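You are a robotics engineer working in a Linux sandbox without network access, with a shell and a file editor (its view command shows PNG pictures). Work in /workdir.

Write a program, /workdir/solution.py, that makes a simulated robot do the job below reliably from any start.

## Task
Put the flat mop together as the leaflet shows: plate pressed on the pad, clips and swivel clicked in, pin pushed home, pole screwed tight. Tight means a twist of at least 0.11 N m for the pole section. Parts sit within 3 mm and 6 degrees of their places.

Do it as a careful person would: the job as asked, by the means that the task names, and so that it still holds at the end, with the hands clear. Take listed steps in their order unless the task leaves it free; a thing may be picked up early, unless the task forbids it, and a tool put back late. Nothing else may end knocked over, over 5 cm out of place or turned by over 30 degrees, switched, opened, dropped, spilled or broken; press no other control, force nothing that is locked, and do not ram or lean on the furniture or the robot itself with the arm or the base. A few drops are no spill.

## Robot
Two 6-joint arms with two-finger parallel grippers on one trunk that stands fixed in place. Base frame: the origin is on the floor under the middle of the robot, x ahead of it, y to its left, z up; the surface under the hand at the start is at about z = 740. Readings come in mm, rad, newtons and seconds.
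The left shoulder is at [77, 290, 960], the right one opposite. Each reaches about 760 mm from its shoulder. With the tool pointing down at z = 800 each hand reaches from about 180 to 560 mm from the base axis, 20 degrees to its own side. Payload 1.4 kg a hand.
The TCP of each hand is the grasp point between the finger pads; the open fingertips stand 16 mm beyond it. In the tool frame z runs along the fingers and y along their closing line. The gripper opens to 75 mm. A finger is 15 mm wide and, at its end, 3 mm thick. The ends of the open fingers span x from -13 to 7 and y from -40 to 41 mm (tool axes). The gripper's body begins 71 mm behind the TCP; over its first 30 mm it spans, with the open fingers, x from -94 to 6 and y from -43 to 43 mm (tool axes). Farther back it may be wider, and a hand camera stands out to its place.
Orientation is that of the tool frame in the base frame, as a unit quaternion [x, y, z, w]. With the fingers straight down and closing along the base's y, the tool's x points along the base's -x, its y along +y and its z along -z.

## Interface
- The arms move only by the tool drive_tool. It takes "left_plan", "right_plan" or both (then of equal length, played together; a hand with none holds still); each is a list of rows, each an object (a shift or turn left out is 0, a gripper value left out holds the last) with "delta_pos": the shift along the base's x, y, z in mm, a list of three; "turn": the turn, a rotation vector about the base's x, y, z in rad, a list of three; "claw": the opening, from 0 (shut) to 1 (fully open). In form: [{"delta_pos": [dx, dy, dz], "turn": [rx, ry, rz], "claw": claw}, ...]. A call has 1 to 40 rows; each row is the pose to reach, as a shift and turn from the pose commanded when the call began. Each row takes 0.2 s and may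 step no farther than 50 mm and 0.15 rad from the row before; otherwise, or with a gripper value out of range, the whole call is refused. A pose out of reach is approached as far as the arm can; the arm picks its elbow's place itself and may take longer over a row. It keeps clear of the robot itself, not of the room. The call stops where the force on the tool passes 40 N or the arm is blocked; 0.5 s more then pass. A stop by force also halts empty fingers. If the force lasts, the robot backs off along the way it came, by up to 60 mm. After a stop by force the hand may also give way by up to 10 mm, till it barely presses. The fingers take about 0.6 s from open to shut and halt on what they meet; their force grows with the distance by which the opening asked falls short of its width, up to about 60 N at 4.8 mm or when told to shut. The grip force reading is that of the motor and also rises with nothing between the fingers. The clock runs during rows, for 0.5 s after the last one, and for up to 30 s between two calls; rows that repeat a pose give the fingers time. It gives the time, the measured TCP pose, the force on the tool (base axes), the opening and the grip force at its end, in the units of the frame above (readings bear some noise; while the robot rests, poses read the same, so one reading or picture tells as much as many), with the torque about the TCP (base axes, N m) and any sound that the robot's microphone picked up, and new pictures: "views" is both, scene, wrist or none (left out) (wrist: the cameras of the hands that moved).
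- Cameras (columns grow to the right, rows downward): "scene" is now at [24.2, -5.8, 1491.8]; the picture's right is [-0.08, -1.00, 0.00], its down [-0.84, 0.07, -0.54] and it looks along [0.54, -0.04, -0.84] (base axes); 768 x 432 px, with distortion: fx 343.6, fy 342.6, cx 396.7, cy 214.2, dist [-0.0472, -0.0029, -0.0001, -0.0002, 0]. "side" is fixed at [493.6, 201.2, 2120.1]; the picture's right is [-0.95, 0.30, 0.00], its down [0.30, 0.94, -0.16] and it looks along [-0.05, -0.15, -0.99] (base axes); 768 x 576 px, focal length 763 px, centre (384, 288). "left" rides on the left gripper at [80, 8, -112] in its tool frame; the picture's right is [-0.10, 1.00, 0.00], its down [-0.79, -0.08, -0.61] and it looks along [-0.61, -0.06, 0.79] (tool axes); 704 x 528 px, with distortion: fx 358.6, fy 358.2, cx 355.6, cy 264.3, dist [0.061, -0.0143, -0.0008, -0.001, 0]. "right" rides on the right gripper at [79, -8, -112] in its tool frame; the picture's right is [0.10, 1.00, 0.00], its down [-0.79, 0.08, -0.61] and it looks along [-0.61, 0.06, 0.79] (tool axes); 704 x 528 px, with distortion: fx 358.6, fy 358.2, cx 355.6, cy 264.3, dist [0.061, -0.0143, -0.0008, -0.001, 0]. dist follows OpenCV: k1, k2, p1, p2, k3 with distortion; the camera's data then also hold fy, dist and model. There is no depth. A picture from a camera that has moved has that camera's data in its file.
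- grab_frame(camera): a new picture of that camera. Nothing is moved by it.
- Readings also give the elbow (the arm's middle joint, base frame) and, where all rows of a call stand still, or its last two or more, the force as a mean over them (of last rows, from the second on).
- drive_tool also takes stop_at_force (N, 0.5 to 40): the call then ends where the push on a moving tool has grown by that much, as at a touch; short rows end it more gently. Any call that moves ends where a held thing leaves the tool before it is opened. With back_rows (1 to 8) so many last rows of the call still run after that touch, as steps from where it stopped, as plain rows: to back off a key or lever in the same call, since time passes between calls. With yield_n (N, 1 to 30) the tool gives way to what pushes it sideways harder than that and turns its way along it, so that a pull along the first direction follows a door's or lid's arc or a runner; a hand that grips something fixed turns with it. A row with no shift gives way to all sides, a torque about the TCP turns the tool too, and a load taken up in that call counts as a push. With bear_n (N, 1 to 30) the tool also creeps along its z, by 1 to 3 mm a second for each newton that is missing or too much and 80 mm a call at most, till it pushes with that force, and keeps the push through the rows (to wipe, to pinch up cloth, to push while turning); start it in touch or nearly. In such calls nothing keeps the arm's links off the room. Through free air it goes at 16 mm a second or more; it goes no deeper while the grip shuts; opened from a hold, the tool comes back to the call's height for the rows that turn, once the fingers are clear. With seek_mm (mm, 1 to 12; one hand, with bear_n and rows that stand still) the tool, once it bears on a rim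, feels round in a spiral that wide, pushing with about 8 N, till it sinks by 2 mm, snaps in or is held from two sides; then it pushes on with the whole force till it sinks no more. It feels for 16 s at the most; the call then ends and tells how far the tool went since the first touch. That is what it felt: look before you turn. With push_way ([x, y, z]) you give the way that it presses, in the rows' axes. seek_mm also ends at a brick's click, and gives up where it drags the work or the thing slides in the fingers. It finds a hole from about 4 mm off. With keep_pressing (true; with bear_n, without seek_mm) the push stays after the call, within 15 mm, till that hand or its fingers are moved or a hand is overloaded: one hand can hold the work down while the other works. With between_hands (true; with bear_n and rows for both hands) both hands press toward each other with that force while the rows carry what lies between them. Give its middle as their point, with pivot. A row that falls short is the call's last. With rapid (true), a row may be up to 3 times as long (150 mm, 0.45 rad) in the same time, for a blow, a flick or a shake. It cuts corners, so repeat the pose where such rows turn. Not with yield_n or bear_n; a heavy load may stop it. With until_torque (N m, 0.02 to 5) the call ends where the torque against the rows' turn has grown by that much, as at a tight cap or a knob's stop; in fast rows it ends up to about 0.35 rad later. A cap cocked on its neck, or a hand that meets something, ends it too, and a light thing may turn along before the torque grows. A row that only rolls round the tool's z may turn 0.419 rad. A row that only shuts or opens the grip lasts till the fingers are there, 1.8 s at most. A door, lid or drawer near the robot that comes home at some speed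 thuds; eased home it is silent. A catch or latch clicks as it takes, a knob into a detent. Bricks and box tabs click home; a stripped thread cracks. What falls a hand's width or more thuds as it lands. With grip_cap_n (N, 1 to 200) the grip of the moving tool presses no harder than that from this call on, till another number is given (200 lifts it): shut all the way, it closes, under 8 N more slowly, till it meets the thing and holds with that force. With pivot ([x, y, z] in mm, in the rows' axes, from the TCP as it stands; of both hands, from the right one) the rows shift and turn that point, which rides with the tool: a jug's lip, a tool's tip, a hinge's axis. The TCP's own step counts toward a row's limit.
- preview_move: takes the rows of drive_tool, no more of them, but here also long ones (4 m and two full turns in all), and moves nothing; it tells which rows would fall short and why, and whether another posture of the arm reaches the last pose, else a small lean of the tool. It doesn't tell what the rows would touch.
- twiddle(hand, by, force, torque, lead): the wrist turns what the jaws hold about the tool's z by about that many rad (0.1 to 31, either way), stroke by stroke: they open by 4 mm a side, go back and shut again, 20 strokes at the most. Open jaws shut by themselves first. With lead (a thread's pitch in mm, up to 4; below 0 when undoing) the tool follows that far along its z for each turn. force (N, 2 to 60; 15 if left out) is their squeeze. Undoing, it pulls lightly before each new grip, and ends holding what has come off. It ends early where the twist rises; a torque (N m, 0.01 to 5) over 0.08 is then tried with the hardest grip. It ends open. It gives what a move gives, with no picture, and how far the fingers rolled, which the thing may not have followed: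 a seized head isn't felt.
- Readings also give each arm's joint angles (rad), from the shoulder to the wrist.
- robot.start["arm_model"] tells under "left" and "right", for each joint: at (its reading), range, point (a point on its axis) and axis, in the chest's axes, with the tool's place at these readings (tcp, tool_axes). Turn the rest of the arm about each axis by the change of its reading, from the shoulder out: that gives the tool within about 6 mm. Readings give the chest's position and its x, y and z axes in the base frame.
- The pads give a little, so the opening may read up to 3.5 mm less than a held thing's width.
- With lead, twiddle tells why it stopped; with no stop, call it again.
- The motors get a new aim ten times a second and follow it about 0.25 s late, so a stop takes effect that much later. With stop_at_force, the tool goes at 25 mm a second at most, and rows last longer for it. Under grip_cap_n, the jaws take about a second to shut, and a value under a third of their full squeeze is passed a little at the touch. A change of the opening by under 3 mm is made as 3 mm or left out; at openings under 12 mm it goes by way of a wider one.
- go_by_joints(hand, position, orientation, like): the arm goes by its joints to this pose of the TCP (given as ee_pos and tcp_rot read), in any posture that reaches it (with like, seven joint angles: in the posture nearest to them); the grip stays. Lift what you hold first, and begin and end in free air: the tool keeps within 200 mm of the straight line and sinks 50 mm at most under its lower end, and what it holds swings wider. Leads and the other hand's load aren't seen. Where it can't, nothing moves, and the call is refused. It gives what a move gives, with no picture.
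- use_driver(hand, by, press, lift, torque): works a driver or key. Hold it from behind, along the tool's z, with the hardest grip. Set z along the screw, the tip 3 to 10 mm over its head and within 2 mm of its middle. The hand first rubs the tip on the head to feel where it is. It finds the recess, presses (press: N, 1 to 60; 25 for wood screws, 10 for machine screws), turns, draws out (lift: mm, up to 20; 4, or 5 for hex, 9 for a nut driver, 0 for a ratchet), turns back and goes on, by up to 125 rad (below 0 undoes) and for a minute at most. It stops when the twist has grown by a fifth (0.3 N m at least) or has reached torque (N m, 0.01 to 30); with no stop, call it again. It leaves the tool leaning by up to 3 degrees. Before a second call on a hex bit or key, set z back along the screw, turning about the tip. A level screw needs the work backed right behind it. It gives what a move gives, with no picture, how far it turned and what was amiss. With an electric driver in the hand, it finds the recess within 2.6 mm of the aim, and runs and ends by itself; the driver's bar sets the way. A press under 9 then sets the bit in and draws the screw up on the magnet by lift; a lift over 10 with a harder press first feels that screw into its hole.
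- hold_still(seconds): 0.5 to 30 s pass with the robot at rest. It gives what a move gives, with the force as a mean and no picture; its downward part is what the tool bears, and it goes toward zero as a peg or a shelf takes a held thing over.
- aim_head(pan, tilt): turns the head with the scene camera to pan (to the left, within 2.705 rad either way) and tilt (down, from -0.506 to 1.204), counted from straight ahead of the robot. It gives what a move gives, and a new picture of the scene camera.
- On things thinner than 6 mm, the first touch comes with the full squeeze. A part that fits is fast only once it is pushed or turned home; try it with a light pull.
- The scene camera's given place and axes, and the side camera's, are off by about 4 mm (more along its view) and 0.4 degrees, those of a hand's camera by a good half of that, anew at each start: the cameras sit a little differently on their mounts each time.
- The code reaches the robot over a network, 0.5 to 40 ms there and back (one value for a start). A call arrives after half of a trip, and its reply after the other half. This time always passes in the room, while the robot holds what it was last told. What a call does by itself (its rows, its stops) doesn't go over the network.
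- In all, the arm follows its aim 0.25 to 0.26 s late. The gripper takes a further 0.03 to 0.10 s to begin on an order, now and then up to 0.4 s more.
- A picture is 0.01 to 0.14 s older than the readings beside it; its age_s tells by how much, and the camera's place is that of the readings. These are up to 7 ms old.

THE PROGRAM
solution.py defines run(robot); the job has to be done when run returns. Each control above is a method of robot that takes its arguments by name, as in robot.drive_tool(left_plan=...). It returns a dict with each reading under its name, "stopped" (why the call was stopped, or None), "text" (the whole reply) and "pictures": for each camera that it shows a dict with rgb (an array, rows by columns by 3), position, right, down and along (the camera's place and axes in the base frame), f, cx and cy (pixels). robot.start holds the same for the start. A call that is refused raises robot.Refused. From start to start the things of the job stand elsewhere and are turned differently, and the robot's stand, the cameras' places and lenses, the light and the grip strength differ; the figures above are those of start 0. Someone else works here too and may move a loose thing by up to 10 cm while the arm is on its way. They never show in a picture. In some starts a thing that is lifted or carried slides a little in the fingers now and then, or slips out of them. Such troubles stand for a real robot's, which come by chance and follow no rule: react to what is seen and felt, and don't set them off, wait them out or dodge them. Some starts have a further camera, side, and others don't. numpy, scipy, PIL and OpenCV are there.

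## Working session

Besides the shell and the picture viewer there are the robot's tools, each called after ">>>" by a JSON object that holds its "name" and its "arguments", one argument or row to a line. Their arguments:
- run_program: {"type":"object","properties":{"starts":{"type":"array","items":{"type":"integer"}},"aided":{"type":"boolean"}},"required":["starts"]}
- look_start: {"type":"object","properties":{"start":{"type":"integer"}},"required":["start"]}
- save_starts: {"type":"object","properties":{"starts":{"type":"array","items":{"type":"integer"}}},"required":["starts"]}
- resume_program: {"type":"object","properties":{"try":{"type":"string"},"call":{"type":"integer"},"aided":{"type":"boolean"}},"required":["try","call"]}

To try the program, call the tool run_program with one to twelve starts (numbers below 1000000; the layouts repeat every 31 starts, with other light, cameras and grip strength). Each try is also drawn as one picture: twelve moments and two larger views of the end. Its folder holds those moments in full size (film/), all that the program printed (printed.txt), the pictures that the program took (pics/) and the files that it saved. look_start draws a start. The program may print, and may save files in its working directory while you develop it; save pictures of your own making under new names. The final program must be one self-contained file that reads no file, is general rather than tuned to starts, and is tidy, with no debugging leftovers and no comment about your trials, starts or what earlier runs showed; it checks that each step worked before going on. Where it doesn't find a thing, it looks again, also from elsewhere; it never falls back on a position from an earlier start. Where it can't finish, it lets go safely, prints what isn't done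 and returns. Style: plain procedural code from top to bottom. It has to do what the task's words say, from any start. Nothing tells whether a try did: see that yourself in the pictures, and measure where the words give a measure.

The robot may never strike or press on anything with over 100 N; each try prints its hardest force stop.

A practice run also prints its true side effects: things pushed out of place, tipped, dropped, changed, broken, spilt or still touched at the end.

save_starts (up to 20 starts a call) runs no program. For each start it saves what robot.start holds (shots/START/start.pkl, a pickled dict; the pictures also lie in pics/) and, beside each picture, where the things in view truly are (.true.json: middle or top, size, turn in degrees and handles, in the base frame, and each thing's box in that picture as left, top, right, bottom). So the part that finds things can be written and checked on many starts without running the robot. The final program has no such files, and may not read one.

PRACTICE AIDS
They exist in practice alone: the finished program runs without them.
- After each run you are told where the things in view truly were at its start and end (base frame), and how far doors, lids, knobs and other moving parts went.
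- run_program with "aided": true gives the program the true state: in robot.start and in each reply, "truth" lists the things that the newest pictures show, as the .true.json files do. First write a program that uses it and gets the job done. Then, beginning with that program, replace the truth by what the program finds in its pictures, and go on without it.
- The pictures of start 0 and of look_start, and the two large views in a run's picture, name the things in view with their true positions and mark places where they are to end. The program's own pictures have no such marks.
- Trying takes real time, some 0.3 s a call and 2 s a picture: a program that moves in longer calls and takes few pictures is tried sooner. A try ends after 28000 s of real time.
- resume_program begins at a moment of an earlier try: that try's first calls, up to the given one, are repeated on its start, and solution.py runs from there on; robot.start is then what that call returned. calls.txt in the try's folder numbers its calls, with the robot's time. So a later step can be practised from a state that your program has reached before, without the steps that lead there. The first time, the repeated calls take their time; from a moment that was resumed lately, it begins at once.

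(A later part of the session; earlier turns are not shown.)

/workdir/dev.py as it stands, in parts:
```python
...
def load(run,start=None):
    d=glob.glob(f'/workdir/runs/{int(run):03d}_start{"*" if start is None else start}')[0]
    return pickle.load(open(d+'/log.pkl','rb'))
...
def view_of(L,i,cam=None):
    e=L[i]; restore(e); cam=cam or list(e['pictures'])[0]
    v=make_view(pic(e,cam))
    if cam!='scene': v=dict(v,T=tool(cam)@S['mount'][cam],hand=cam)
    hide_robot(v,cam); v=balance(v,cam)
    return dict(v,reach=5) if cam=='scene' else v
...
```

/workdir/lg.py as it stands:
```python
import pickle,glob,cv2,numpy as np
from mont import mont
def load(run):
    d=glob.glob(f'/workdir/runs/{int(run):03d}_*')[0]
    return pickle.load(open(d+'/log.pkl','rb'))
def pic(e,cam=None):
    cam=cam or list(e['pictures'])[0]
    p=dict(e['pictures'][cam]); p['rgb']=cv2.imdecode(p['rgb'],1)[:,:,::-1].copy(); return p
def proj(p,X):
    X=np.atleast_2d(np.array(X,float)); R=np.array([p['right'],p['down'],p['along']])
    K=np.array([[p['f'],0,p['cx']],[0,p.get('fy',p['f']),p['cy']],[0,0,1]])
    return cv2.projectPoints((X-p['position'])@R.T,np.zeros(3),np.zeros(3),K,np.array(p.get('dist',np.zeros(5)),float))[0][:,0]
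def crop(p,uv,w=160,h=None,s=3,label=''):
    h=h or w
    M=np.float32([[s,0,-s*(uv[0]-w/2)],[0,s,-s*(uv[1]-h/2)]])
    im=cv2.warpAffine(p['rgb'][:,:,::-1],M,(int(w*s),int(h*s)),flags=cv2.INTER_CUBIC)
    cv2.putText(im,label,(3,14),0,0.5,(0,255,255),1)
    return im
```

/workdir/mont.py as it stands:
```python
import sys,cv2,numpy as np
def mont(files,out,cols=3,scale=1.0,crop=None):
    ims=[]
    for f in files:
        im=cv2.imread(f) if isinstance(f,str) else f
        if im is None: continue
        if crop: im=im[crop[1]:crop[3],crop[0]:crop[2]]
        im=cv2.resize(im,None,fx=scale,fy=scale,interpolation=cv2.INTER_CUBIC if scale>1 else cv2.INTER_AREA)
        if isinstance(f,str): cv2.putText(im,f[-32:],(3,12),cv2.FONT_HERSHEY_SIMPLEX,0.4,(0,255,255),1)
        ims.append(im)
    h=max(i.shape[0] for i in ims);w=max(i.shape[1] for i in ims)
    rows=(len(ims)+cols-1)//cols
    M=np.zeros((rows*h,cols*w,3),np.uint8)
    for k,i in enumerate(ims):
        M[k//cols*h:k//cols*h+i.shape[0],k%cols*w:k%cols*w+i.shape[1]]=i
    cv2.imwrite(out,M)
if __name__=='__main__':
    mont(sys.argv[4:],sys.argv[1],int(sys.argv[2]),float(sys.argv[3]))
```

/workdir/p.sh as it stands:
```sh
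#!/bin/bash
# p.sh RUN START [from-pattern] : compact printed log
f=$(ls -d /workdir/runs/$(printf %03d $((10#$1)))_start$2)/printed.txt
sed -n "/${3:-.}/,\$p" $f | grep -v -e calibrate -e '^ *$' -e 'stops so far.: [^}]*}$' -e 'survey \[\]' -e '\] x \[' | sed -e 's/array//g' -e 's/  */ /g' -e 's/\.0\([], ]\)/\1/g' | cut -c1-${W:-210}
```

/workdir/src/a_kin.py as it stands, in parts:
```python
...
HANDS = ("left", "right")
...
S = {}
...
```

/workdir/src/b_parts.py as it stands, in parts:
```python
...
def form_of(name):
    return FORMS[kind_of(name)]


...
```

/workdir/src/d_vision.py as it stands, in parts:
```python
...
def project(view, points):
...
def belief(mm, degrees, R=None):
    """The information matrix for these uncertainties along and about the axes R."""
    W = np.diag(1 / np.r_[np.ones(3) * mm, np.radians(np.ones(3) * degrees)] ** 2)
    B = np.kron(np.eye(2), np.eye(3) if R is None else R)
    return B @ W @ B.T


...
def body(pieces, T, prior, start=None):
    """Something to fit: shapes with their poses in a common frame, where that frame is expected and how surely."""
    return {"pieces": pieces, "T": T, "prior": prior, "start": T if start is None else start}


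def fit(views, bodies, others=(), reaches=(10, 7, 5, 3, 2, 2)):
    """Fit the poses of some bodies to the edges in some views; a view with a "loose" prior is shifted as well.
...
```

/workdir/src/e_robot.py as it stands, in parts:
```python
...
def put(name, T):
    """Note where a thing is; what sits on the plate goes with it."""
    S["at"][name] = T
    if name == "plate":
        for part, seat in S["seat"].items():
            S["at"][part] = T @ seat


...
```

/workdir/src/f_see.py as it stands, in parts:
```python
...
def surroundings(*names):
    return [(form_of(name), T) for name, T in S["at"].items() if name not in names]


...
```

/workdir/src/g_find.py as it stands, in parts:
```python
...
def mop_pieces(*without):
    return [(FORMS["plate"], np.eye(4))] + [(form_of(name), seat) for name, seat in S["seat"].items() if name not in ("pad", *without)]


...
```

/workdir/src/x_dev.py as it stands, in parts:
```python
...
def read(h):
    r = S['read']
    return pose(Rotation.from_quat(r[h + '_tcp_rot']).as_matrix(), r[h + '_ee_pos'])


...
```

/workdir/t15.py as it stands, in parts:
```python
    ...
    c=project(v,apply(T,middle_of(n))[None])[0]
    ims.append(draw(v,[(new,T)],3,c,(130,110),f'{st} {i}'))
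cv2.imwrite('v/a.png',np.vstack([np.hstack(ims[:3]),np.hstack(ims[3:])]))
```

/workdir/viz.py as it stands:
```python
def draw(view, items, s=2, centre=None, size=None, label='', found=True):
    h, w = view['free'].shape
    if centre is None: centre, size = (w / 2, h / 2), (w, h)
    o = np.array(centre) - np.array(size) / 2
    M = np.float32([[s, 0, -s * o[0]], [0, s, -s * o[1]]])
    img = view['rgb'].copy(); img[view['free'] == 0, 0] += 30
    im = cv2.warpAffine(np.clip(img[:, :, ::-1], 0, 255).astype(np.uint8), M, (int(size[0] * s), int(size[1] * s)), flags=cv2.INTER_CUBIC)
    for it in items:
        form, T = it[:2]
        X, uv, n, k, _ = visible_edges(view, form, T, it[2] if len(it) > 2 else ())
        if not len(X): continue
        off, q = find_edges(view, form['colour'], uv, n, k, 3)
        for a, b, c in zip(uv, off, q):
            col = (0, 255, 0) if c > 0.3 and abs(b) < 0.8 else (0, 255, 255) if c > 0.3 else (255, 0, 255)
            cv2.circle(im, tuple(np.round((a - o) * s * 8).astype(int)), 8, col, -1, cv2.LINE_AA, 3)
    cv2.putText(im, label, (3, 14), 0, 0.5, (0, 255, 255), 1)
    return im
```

View /workdir/v/a.png

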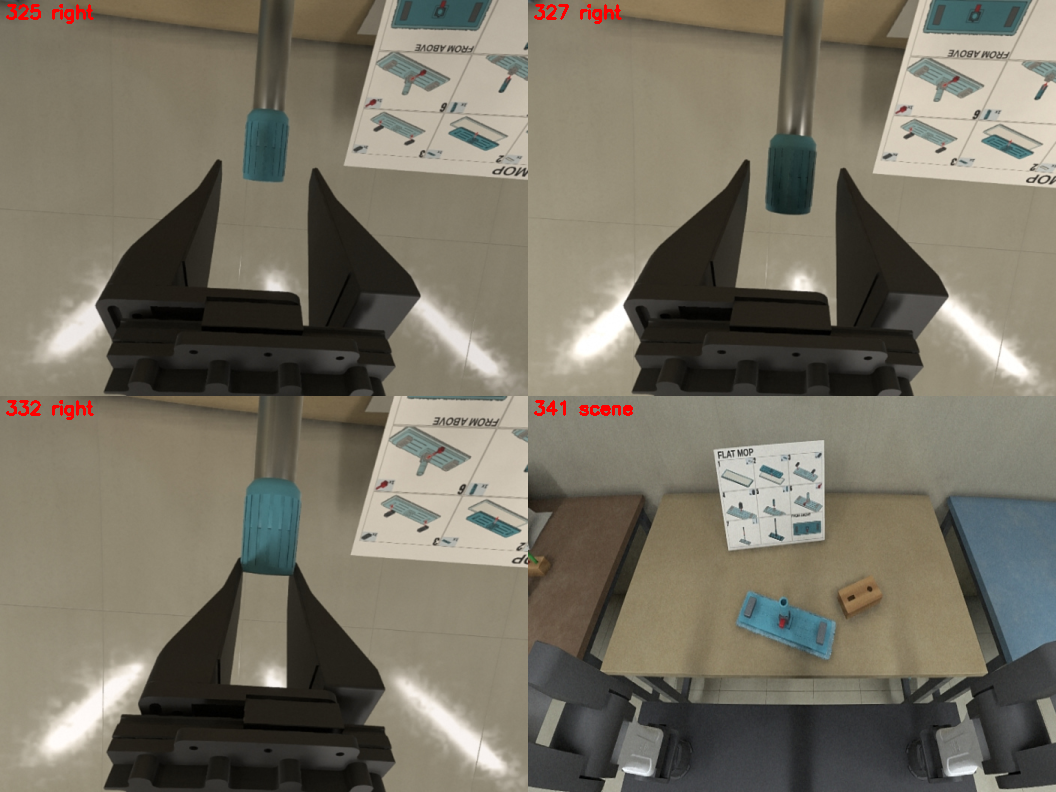

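```bash
cd /workdir; cat > t35.py <<'E'
exec(open('dev.py').read())
def dump(run,st,a,b,names=('section','holder')):
    L=load(run,st); off=L[0].get('offset',0)
    for i in range(a,b):
        e=L[i-off]
        h=[h for h in HANDS if h+'_plan' in e['kw']]
        hand=h[0] if h else None
        t=' '.join(f"{t['name'].split()[-1]} {t['centre']} {t['yaw']} {t['tilt']}" for t in e.get('truth',[]) if any(n in t['name'] for n in names))
        print(i,e['call'],round(e.get('time',0),1),*( (hand,len(e['kw'][hand+'_plan']),e[hand+'_ee_pos'],e[hand+'_contact_force'],e[hand+'_opening'],e[hand+'_finger_force']) if hand and hand+'_ee_pos' in e else ()),e.get('heard',''),t)
if __name__=='__main__':
    dump(*map(int,sys.argv[1:5]),*([sys.argv[5:]] if len(sys.argv)>5 else []))
E
python3 t35.py 35 7 326 340; for s in 12 13; do W=200 ./p.sh 35 $s 'STEP pole stood' | grep -E 'plan|load|spot|grasp|seat|insert|TROUB' | head -24; done
```

```text
326 drive_tool 585.2 right 14 [476.0, -263.6, 999.5] [-2.2, 0.3, 0.2] 49.9 0.0  section [499.0, -265.0, 885.0] -68.0 0 holder [484.0, -228.0, 758.0] -68.0 0
327 grab_frame 0  section [499.0, -265.0, 885.0] -68.0 0 holder [484.0, -228.0, 758.0] -68.0 0
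328 drive_tool 588.6 right 14 [491.2, -267.2, 987.1] [-0.8, 0.3, -0.8] 49.9 0.0  section [499.0, -265.0, 885.0] -68.0 0 holder [484.0, -228.0, 758.0] -68.0 0
329 drive_tool 592.4 right 16 [493.0, -266.9, 991.4] [-1.2, 0.0, 0.1] 49.9 0.0  section [499.0, -265.0, 885.0] -68.0 0 holder [484.0, -228.0, 758.0] -68.0 0
330 drive_tool 593.7 right 3 [493.1, -266.7, 991.4] [-1.6, -0.6, 0.4] 26.7 51.9  section [499.0, -265.0, 885.0] -68.0 0 holder [484.0, -228.0, 758.0] -68.0 0
331 drive_tool 595.7 right 5 [494.6, -266.3, 1027.5] [1.7, 0.5, -0.6] 26.4 51.8  section [498.0, -265.0, 890.0] -65.0 0 holder [484.0, -228.0, 758.0] -68.0 0
332 grab_frame 0  section [498.0, -265.0, 890.0] -65.0 0 holder [484.0, -228.0, 758.0] -68.0 0
333 drive_tool 597.1 right 3 [495.0, -266.2, 1027.6] [0.9, -0.2, -0.4] 26.4 51.9  section [498.0, -265.0, 891.0] -65.0 0 holder [484.0, -228.0, 758.0] -68.0 0
334 drive_tool 598.6 right 5 [496.7, -266.1, 1059.2] [1.4, -0.5, -0.8] 26.4 52.0  section [500.0, -265.0, 922.0] -65.0 1 holder [484.0, -228.0, 758.0] -68.0 0
335 drive_tool 602.4 right 16 [513.5, -264.9, 1043.2] [-0.7, -0.1, 5.0] 25.8 52.5  section [510.0, -265.0, 909.0] -72.0 3 holder [484.0, -228.0, 758.0] -68.0 0
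336 drive_tool 603.7 right 3 [502.3, -265.8, 1011.7] [-0.4, 0.4, 1.3] 43.8 0.0  section [431.0, -406.0, 760.0] -54.0 92 holder [484.0, -228.0, 758.0] -68.0 0
337 drive_tool 605.4 right 6 [463.3, -265.4, 1033.3] [1.1, 0.4, 0.5] 43.8 0.0 thud section [672.0, -728.0, 123.0] -170.0 144 holder [484.0, -228.0, 758.0] -68.0 0
338 drive_tool 606.8 right 3 [463.0, -265.2, 1033.0] [0.9, -0.9, 0.6] 61.8 0.1 thud section [600.0, -736.0, 14.0] -93.0 90 holder [484.0, -228.0, 758.0] -68.0 0
339 drive_tool 608.5 right 6 [428.5, -264.1, 1053.5] [1.2, -0.2, 1.0] 61.8 0.1  section [600.0, -736.0, 14.0] -93.0 90 holder [484.0, -228.0, 758.0] -68.0 0
[357 t=649] spot pole (0.94, 90, 9, ([-0.2 , -2.86, -0.61, -0.29, -0.24, -0.08]))
[357 t=649] plan pole right final 28 tilts [60.2 60. ] [399.3 21.26 835.5 ]
[359 t=652] spot pole (0.86, 47, 9, ([-1.84, -0.11, -1.29, 0.13, -0.16, 0.03]))
[361 t=656] spot pole (0.56, 32, 9, ([ 1.15, -0.1 , -2.07, -0.03, 0.1 , 0.06]))
[362 t=659] at grasp [ 0.17 0.35 0.2 -0.01 0.03 0.15]
[365 t=662] load pole 0.59 9 [ 0.17 0.6 -0. 0.01 0.1 0.11]
[367 t=667] load pole 0.48 9 [ -3.87 -19.09 4.76 3.1 -1.25 -3.48]
[375 t=680] seat pole 0.48 0.74 [ 0.88 -5.75 50.54 -0.94 0.58 -0.46] <plate [390, 24, 761] -107 0> <section [391, 27, 1019] 13 1>
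[383 t=694] seat pole 0.61 0.71 [ 3.33 5.38 34.81 0.97 -0.73 0.17] <plate [390, 24, 761] -107 0> <section [386, 26, 1002] 14 1>
[389 t=701] seat pole 0.58 0.67 [-0.59 -2.87 14.32 -0.62 0.41 -0.01] <plate [390, 24, 761] -107 0> <section [388, 25, 984] 13 1>
[393 t=704] seat pole 0.66 0.7 [-1.12 -4.52 9.89 -1.39 0.56 0.12] <plate [390, 23, 761] -107 0> <section [388, 25, 980] 13 1>
[393 t=704] insert pole 0 9.9 4.7 [2. 0.5 3.5]
[401 t=717] seat pole 0.62 0.72 [10.46 -4.18 36.34 0.65 -0.93 0.95] <plate [381, 16, 761] -107 0> <section [386, 26, 1004] 13 2>
[409 t=728] seat pole 0.64 0.72 [ 0.37 0.63 13.43 0.2 0.28 -0.27] <plate [381, 16, 761] -107 0> <section [381, 17, 982] 12 1>
[413 t=730] seat pole 0.8 0.69 [-1.4 -2.47 10.48 -0.72 0.79 -0.48] <plate [381, 15, 761] -107 0> <section [381, 17, 980] 12 0>
[413 t=730] insert pole 1 10.5 2.8 [ 1.4 -0.1 3.1]
[579 t=1047] in seat pole 2 0.89 67 [-0.14 -0.04 -1.36 0.05 0.07 0.01] <plate [383, 19, 761] -108 0> <section [383, 19, 968] 14 0>
[407 t=746] spot pole (0.79, 46, 9, ([-5.75, -4.26, 1.29, 0.59, 0.46, -0.48]))
[407 t=746] plan pole right final 28 tilts [59.41 60. ] [385.58 -37.89 835.5 ]
[409 t=751] spot pole (0.85, 48, 9, ([-0.54, 0.75, -1.3 , -0.15, -0.06, -0.01]))
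[411 t=754] spot pole (0.47, 27, 9, ([ 2.61, 0.54, 0.43, -0.04, 0.4 , 0.33]))
[412 t=758] at grasp [-0.83 0.83 -1.73 0.17 0.24 -0.15]
[415 t=760] load pole 0.56 10 [ 0.7 19.69 -0.64 -0.14 -0.29 5.62]
[417 t=766] load pole 0.62 10 [ 12.35 -26.14 -18.67 -0.97 4.42 -7.72]
[425 t=776] seat pole 0.47 0.76 [-11.33 -24. 45.95 -5.52 2.32 4.2 ] <plate [381, -35, 761] 72 0> <section [392, -34, 1015] 20 6>
[433 t=787] seat pole 0.7 0.78 [ 7.44 -1.7 37.33 -0.08 -1.03 0.16] <plate [381, -35, 761] 72 0> <section [380, -30, 1004] 16 1>
[439 t=794] seat pole 0.58 0.71 [-0.62 0.49 15.73 0.63 0.61 0.08] <plate [381, -35, 761] 72 0> <section [380, -35, 983] 16 0>
[443 t=796] seat pole 0.56 0.7 [-1.2 -1.25 12.69 0.01 1.12 -0. ] <plate [381, -35, 761] 72 0> <section [379, -35, 980] 15 1>
[443 t=796] insert pole 0 12.7 1.7 [1.4 0.5 2.1]
[618 t=1118] in seat pole 2 0.95 42 [ 0.16 0.12 -0.11 0.24 -0.23 -0.04] <plate [381, -35, 761] 72 0> <section [381, -35, 968] 13 0>
```

```bash
cd /workdir; W=230 ./p.sh 35 12 'STEP pin pushed' | sed '/STEP pole stood/q' | head -40; echo; W=230 ./p.sh 35 13 'STEP pin pushed' | sed '/STEP pole stood/q' | head -24; echo;  W=230 ./p.sh 35 7 'STEP pin pushed' | sed '/STEP pole stood/q' | head -30
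```

```text
[304 t=518] STEP pin pushed home
[309 t=534] in seat pin 2 0.82 67 [-0.24 0.46 -0.61 -1.9 -0.41 -0.47] <plate [395, 22, 761] -109 0> <pin [373, 29, 791] -109 2>
[313 t=545] leaning plate 0.21 65 [ -0. -0.03 1. 760.67]
[314 t=549] TROUBLE the mop isn't where it was seen
[319 t=557] look round {'leaflet': 0.93, 'holder': 0.64, 'pole': 0.63} set()
[319 t=557] STEP pin pushed home
[323 t=566] in seat pin 2 0.88 78 [-0.16 0.63 -0.18 -1.51 -0.49 -0.63] <plate [395, 22, 761] -109 0> <pin [373, 29, 791] -109 2>
[327 t=577] leaning plate 0.2 59 [ -0. -0. 1. 748.85]
[328 t=581] TROUBLE the mop isn't where it was seen
[333 t=590] look round {'leaflet': 0.93, 'holder': 0.65, 'pole': 0.64} set()
[333 t=590] STEP pin pushed home
[337 t=598] in seat pin 2 0.9 80 [ 0.11 -0.5 -0.19 -2.43 -1.18 0.48] <plate [395, 22, 761] -109 0> <pin [373, 29, 791] -109 2>
[342 t=612] at grasp [-0.34 0.09 -0.47 -0.28 0.36 0.13]
[343 t=618] cap 14 58 ['snap']
[344 t=620] cap 22 49.1 ['snap']
[345 t=621] cap 30 47.2 ['snap']
[346 t=622] cap 42 47 ['snap']
[352 t=636] in seat pin 2 0.91 57 [ 0.54 1.32 -0.21 -0.44 2.12 -0.61] <plate [390, 24, 761] -107 0> <pin [381, 26, 791] -108 2>
[352 t=636] STEP pole stood in the socket

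[367 t=643] STEP pin pushed home
[371 t=655] in seat pin 2 0.9 85 [ 0.16 2.02 -0.78 -1.56 1.19 0.27] <plate [387, -36, 761] 70 0> <pin [363, -28, 790] -110 2>
[376 t=670] leaning plate 0.26 67 [ -0. -0.02 1. 748.17]
[377 t=674] TROUBLE the mop isn't where it was seen
[382 t=683] look round {'leaflet': 0.92, 'holder': 0.58, 'pole': 0.63} set()
[382 t=683] STEP pin pushed home
[386 t=693] in seat pin 2 0.87 77 [-0.14 0.03 -0.35 -1.32 0.12 -0.18] <plate [387, -36, 761] 70 0> <pin [363, -28, 790] -110 2>
[392 t=713] at grasp [ 1.34 0.59 0.45 -0.24 -0.21 -0.02]
[393 t=719] cap 14 61 ['snap']
[394 t=720] cap 22 51.5 ['snap']
[395 t=721] cap 30 47.2 ['snap']
[396 t=722] cap 42 47 ['snap']
[403 t=740] in seat pin 2 0.91 58 [ 0.35 1.33 -0.49 0.23 1.04 -1.21] <plate [381, -35, 761] 72 0> <pin [373, -32, 791] -109 2>
[403 t=740] STEP pole stood in the socket

[274 t=460] STEP pin pushed home
[279 t=478] in seat pin 2 0.92 82 [ 0.67 0.7 -0.53 -2.05 -0. -1.28] <plate [411, 51, 761] -108 0> <pin [388, 58, 790] -109 2>
[284 t=492] at grasp [-0.13 -0.88 1.09 -0.1 -0.23 0.37]
[285 t=498] cap 14 60.6 ['snap']
[286 t=499] cap 22 56.8 ['snap']
[287 t=501] cap 30 56.5 ['snap']
[288 t=502] cap 42 47.3 ['snap']
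[294 t=514] in seat pin 2 0.9 56 [ 0.74 1.78 0.01 -0.53 -2.38 -0.2 ] <plate [404, 53, 761] -107 0> <pin [395, 56, 791] -108 1>
[294 t=514] TROUBLE the pin isn't home
[299 t=523] look round {'leaflet': 0.92, 'holder': 0.54, 'pole': 0.62} set()
[299 t=523] STEP pin pushed home
[303 t=531] in seat pin 2 0.92 57 [ 0.32 -0.28 0.29 -1.34 1.69 -2.32] <plate [404, 53, 761] -107 0> <pin [395, 56, 791] -108 1>
[308 t=545] at grasp [-0.12 0.72 -0.35 0.13 -0.29 -0.14]
[309 t=551] cap 14 47.6 ['snap']
[310 t=552] cap 22 47.6 ['snap']
[311 t=553] cap 30 47.3 ['snap']
[312 t=554] cap 42 47.3 ['snap']
[318 t=567] in seat pin 2 0.94 60 [ 0.51 1.11 0.72 0.29 0.12 -1.48] <plate [403, 53, 761] -107 0> <pin [395, 56, 791] -108 1>
[318 t=567] STEP pole stood in the socket
```

```bash
cd /workdir; cat > t36.py <<'E'
exec(open('dev.py').read())
ims=[]
for st,calls in ((12,(311,313)),(13,(376,)),(7,(294,))):
    L=load(35,st)
    for i in calls:
        v=view_of(L,i)
        if st!=7:
            r=fit([v],[body(mop_pieces(),S['at']['plate'],belief(3,1))],surroundings('plate',*S['seat']),(12,8,5,3,2,2))[0]
            print(st,i,r['score'],r['count'],S['gain'])
            put('plate',r['T'])
        ims.append(draw(v,[(form_of(n),S['at'][n],surroundings(n,'pad')) for n in ['plate',*S['seat']] if n!='pad'],1,label=f'{st} {i}'))
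    del L
cv2.imwrite('v/a.png',np.vstack([np.hstack(ims[:2]),np.hstack(ims[2:])]))
E
python3 t36.py
```

```text
12 311 0.5643648378214647 160.84397877911744 {'scene': array([0.98, 1.01, 1.08]), 'left': array([1.05, 1.07, 1.12]), 'right': array([0.88, 0.91, 0.95])}
12 313 0.4782603142359983 125.30420232983155 {'scene': array([0.98, 1.01, 1.08]), 'left': array([1.1 , 1.13, 1.17]), 'right': array([0.88, 0.91, 0.95])}
13 376 0.4834725243951137 127.1532739159149 {'scene': array([1.02, 1.04, 1.08]), 'left': array([0.97, 0.98, 1.01]), 'right': array([0.98, 1.  , 1.06])}
```

View /workdir/v/a.png

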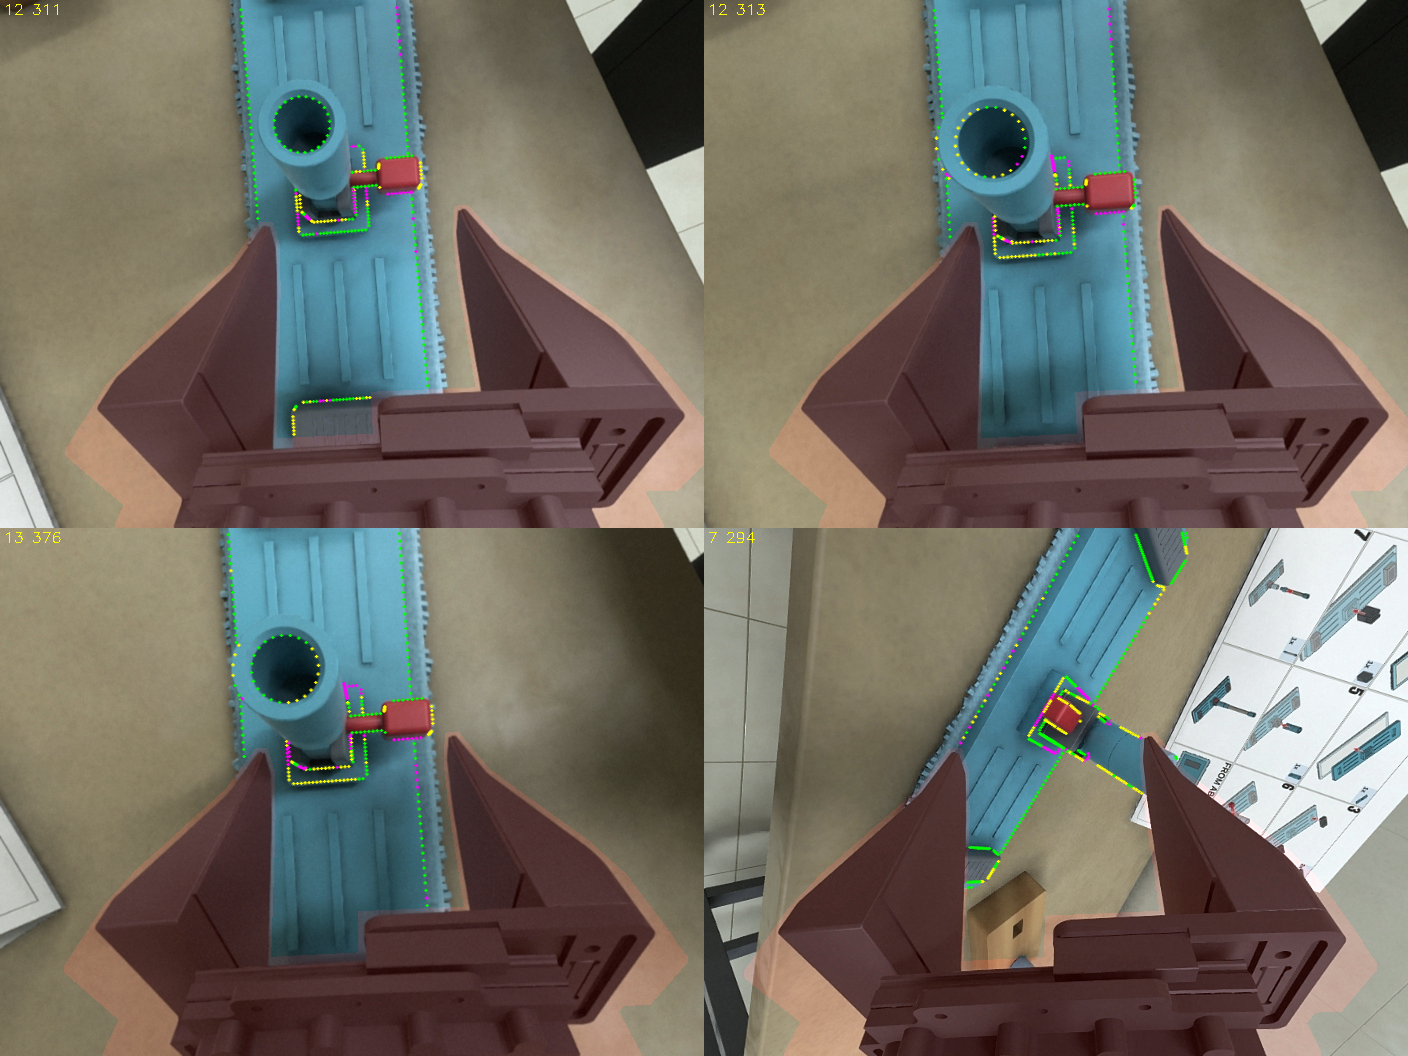

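```bash
cd /workdir; ls start0/pics shots/0/pics 2>/dev/null| head -30; python3 - <<'E'
import json,glob
f=sorted(glob.glob('/workdir/shots/0/pics/*scene*.true.json'))[0]
d=json.load(open(f))
for t in (d if isinstance(d,list) else d.get('things',d)): print(t)
E
cat > t36.py <<'E'
exec(open('dev.py').read())
ims=[]
for st,calls in ((12,(350,352)),(13,(400,403)),(7,(316,318))):
    L=load(35,st)
    for i in calls:
        while not L[i]['pictures']: i-=1
        v=view_of(L,i); at=L[i+1]['S']['at']
        c=project(v,at['pin'][None,:3,3])[0]
        ims.append(draw(dict(v,free=v['free']*0+1),[],4,c,(110,100),label=f'{st} {i}'))
    del L
cv2.imwrite('v/a.png',np.vstack([np.hstack(ims[:3]),np.hstack(ims[3:])]))
E
python3 t36.py
```

```text
shots/0/pics:
000_left.json
000_left.png
000_left.true.json
000_right.json
000_right.png
000_right.true.json
000_scene.json
000_scene.png
000_scene.true.json
000_side.json
000_side.png
000_side.true.json

start0/pics:
000_left.json
000_left.png
000_right.json
000_right.png
000_scene.json
000_scene.png
000_side.json
000_side.png
{'name': 'mop pad', 'centre': [515.0, -30.0, 744.0], 'size': [350.0, 115.0, 9.0], 'yaw': -90.0, 'tilt': 0, 'foot_top_z': [740.0, 749.0], 'box': [318, 195, 412, 240]}
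{'name': 'mop plate', 'centre': [352.0, -10.0, 752.0], 'size': [330.0, 95.0, 24.0], 'yaw': -82.0, 'tilt': 0, 'foot_top_z': [740.0, 764.0], 'box': [311, 242, 456, 308]}
{'name': 'pole socket', 'centre': [485.0, -92.0, 791.0], 'size': [29.0, 29.0, 84.0], 'yaw': -106.0, 'tilt': 0, 'foot_top_z': [749.0, 833.0]}
{'name': 'hinge pin', 'centre': [327.0, -330.0, 748.0], 'size': [16.0, 53.0, 16.0], 'yaw': 114.0, 'tilt': 0, 'foot_top_z': [740.0, 756.0], 'box': [513, 260, 531, 282]}
{'name': 'end clip', 'centre': [396.0, 226.0, 751.0], 'size': [26.0, 62.0, 22.0], 'yaw': 52.0, 'tilt': 0, 'foot_top_z': [740.0, 762.0], 'box': [269, 249, 296, 275]}
{'name': 'end clip', 'centre': [539.0, 362.0, 751.0], 'size': [26.0, 62.0, 22.0], 'yaw': 51.0, 'tilt': 0, 'foot_top_z': [740.0, 762.0], 'box': [222, 207, 237, 227]}
{'name': 'swivel fork', 'centre': [476.0, 206.0, 753.0], 'size': [34.0, 26.0, 51.0], 'yaw': 11.0, 'tilt': 90, 'foot_top_z': [740.0, 766.0], 'box': [282, 223, 306, 243]}
{'name': 'pole section', 'centre': [508.0, -353.0, 885.0], 'size': [28.0, 28.0, 266.0], 'yaw': -101.0, 'tilt': 0, 'foot_top_z': [752.0, 1018.0], 'box': [509, 125, 555, 205]}
{'name': 'mop parts holder', 'centre': [516.0, -313.0, 758.0], 'size': [150.0, 80.0, 36.0], 'yaw': -101.0, 'tilt': 0, 'foot_top_z': [740.0, 776.0], 'box': [469, 185, 529, 223]}
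```

View /workdir/v/a.png

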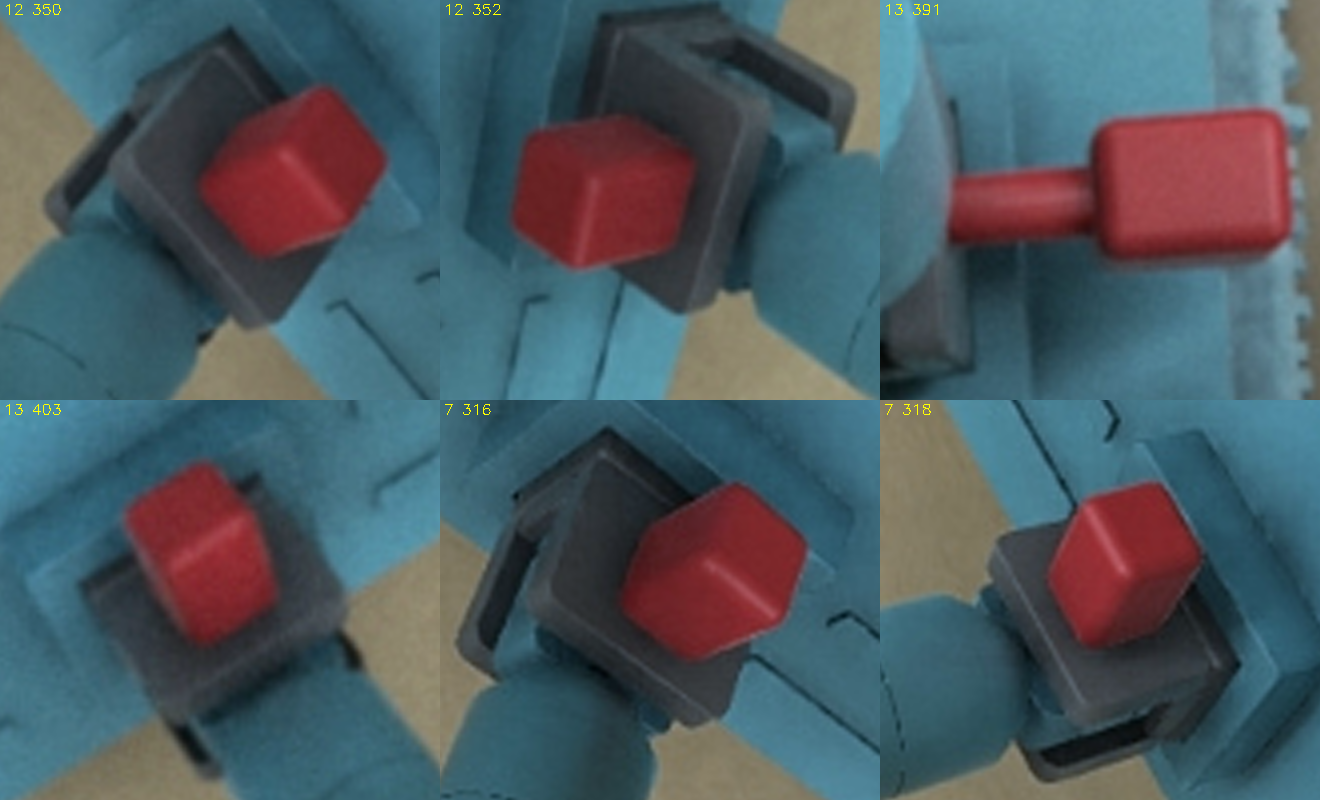

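```bash
cd /workdir; for s in 12 13; do W=170 ./p.sh 35 $s 'STEP pole screwed' | grep -E 'stroke' | cut -c1-170| head -12; W=110 ./p.sh 35 $s 'STEP pole screwed' | grep -E 'turn' | tail -9 | sed "s/\['snap'\]//"; done; cat src/c_plan.py | sed -n 1,222p | grep -n "^def \|^[A-Z_]* =" 
```

```text
[430 t=760] stroke 0 [ 0.03 0.61 0. -0. 0. -0.31] <plate [381, 16, 761] -107 0> <socket [381, 16, 819] 73 0> <section [381, 16, 979] -109 0>
[448 t=793] stroke 1 [ 0.25 0.31 0. -0. 0. -0.11] <plate [382, 17, 761] -107 0> <socket [382, 17, 819] 71 0> <section [381, 17, 977] 129 0>
[466 t=826] stroke 2 [ 0.07 0.26 0. -0. 0. -0.04] <plate [382, 17, 761] -107 0> <socket [382, 17, 819] 71 0> <section [382, 17, 976] 9 0>
[484 t=860] stroke 3 [ 0.27 0.38 -0. 0. 0. -0.1 ] <plate [382, 17, 761] -107 0> <socket [382, 17, 819] 71 0> <section [382, 17, 975] -112 0>
[502 t=894] stroke 4 [ 0.39 0.39 -0. 0. 0. -0.07] <plate [382, 18, 761] -107 0> <socket [382, 18, 819] 71 0> <section [382, 18, 973] 127 0>
[520 t=927] stroke 5 [ 0.06 0.41 0. 0. 0. -0.08] <plate [383, 18, 761] -107 0> <socket [383, 18, 819] 71 0> <section [382, 18, 972] 6 0>
[538 t=961] stroke 6 [ 0.26 0.18 0. -0. 0. -0.17] <plate [383, 18, 761] -107 0> <socket [383, 18, 819] 71 0> <section [383, 18, 971] -115 0>
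[556 t=994] stroke 7 [-0.12 0.31 0. -0. 0. 0.03] <plate [383, 19, 761] -107 0> <socket [383, 19, 819] 71 0> <section [383, 19, 969] 123 0>
[573 t=1026] stroke 8 [-0.15 0.08 0. -0. 0. -0.17] <plate [383, 19, 761] -108 0> <socket [383, 19, 819] 70 0> <section [383, 19, 968] 14 0>
[562 t=1010] turn 8 7 0.04 [1.9 0.5 3.5] 1083.9 
[563 t=1011] turn 8 10 0.05 [1.3 0.9 2.9] 1083 
[564 t=1013] turn 8 13 0.01 [2. 0.9 2.9] 1083.2 
[565 t=1015] turn 8 16 0.04 [0.6 0.1 4.1] 1082.9 
[566 t=1017] turn 8 19 0.04 [ 0.1 -1.5 0.7] 1082.8 
[567 t=1018] turn 8 22 0.04 [-1.1 -1.6 0.8] 1082.9 
[568 t=1020] turn 8 25 0.09 [-0.6 -2.4 1. ] 1082.8 
[569 t=1022] turn 8 28 0.15 [-0.3 -1.3 1.9] 1083.7 
[570 t=1024] turn 8 31 0.22 [ 0.1 -1.7 0.7] 1083.3 
[460 t=825] stroke 0 [-0.46 0.02 0. -0. -0. 0.06] <plate [381, -35, 761] 72 0> <socket [381, -35, 819] 69 0> <section [381, -35, 979] -103 0>
[478 t=858] stroke 1 [ 0.13 -0.04 -0. -0. -0. -0.04] <plate [381, -35, 761] 72 0> <socket [381, -35, 819] 70 0> <section [381, -35, 978] 140 0>
[496 t=890] stroke 2 [-0.04 -0. -0. 0. -0. 0.11] <plate [381, -35, 761] 72 0> <socket [381, -35, 819] 70 0> <section [381, -35, 976] 23 0>
[514 t=923] stroke 3 [ 0.1 -0.04 -0. -0. -0. -0.03] <plate [381, -35, 761] 72 0> <socket [381, -35, 819] 70 0> <section [381, -35, 975] -94 0>
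[532 t=955] stroke 4 [ 0.16 0. -0. -0. -0. -0.12] <plate [381, -35, 761] 72 0> <socket [381, -35, 819] 71 0> <section [380, -35, 974] 149 0>
[550 t=988] stroke 5 [-0.07 -0.05 0. 0. -0. 0.08] <plate [381, -35, 761] 72 0> <socket [381, -35, 819] 71 0> <section [381, -35, 972] 32 0>
[568 t=1020] stroke 6 [ 0.08 0.07 0. -0. -0. -0.03] <plate [381, -35, 761] 72 0> <socket [381, -35, 819] 70 0> <section [380, -35, 971] -86 0>
[586 t=1053] stroke 7 [ 0.09 -0.09 -0. -0. -0. -0.05] <plate [381, -35, 761] 72 0> <socket [381, -35, 819] 71 0> <section [381, -35, 970] 157 0>
[604 t=1086] stroke 8 [ 0.06 -0.06 0. 0. -0. 0.04] <plate [381, -35, 761] 72 0> <socket [381, -35, 819] 70 0> <section [381, -35, 968] 41 0>
[613 t=1104] stroke 9 [ 0.19 0.01 -0. 0. 0. -0.05] <plate [381, -35, 761] 72 0> <socket [381, -35, 819] 69 0> <section [381, -35, 968] 13 0>
[596 t=1075] turn 8 19 0.09 [-0.4 0.2 3.9] 1086.6 
[597 t=1076] turn 8 22 0.02 [-0.1 -0.9 1.8] 1086.4 
[598 t=1078] turn 8 25 0.07 [-0.4 -1.3 1.9] 1086.1 
[599 t=1080] turn 8 28 0.07 [ 0.9 -0.9 -0.7] 1086.2 
[600 t=1082] turn 8 31 0.03 [-0.4 -1.2 1.1] 1086.2 
[601 t=1083] turn 8 34 0.02 [-0.7 -1.4 0.5] 1086.1 
[608 t=1098] turn 9 1 0.12 [ 1.3 -0.2 3.8] 1088.1 
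[609 t=1099] turn 9 4 0.2 [ 1.2 -1.4 3.6] 1087.8 
[610 t=1101] turn 9 7 0.3 [ 1.5 -0.2 3.1] 1087.6 
5:SHELF = block((-90, -430, 795), (160, 430, 862))
6:FIXTURES = [SHELF, block((-40, -40, 860), (40, 40, 1500)), block((900, -900, 0), (1100, 900, 2000))]
7:CRUISE = 812.0
10:def hand_balls(hand, opening):
23:def load_balls(name, grip):
36:def arm_balls(hand, q, local):
46:def obstacles(skip=()):
56:def gaps(centres, radii, things, near=45.0):
68:def ball_gaps(a, radii_a, b, radii_b):
73:def arm_gaps(hand, centres, radii, theirs):
82:def clearance(hand, q, opening, load=None, skip=(), floor=TABLE, alone=False):
100:def between(a, b, step=0.03):
104:def straight(hand, A, B, step=8.0):
112:def link(hand, a, b):
123:def detour(hand, a, b, spread):
136:def connect(hand, a, b, free, tries):
173:def table_margin(points):
179:def route(hand, goal, opening):
```

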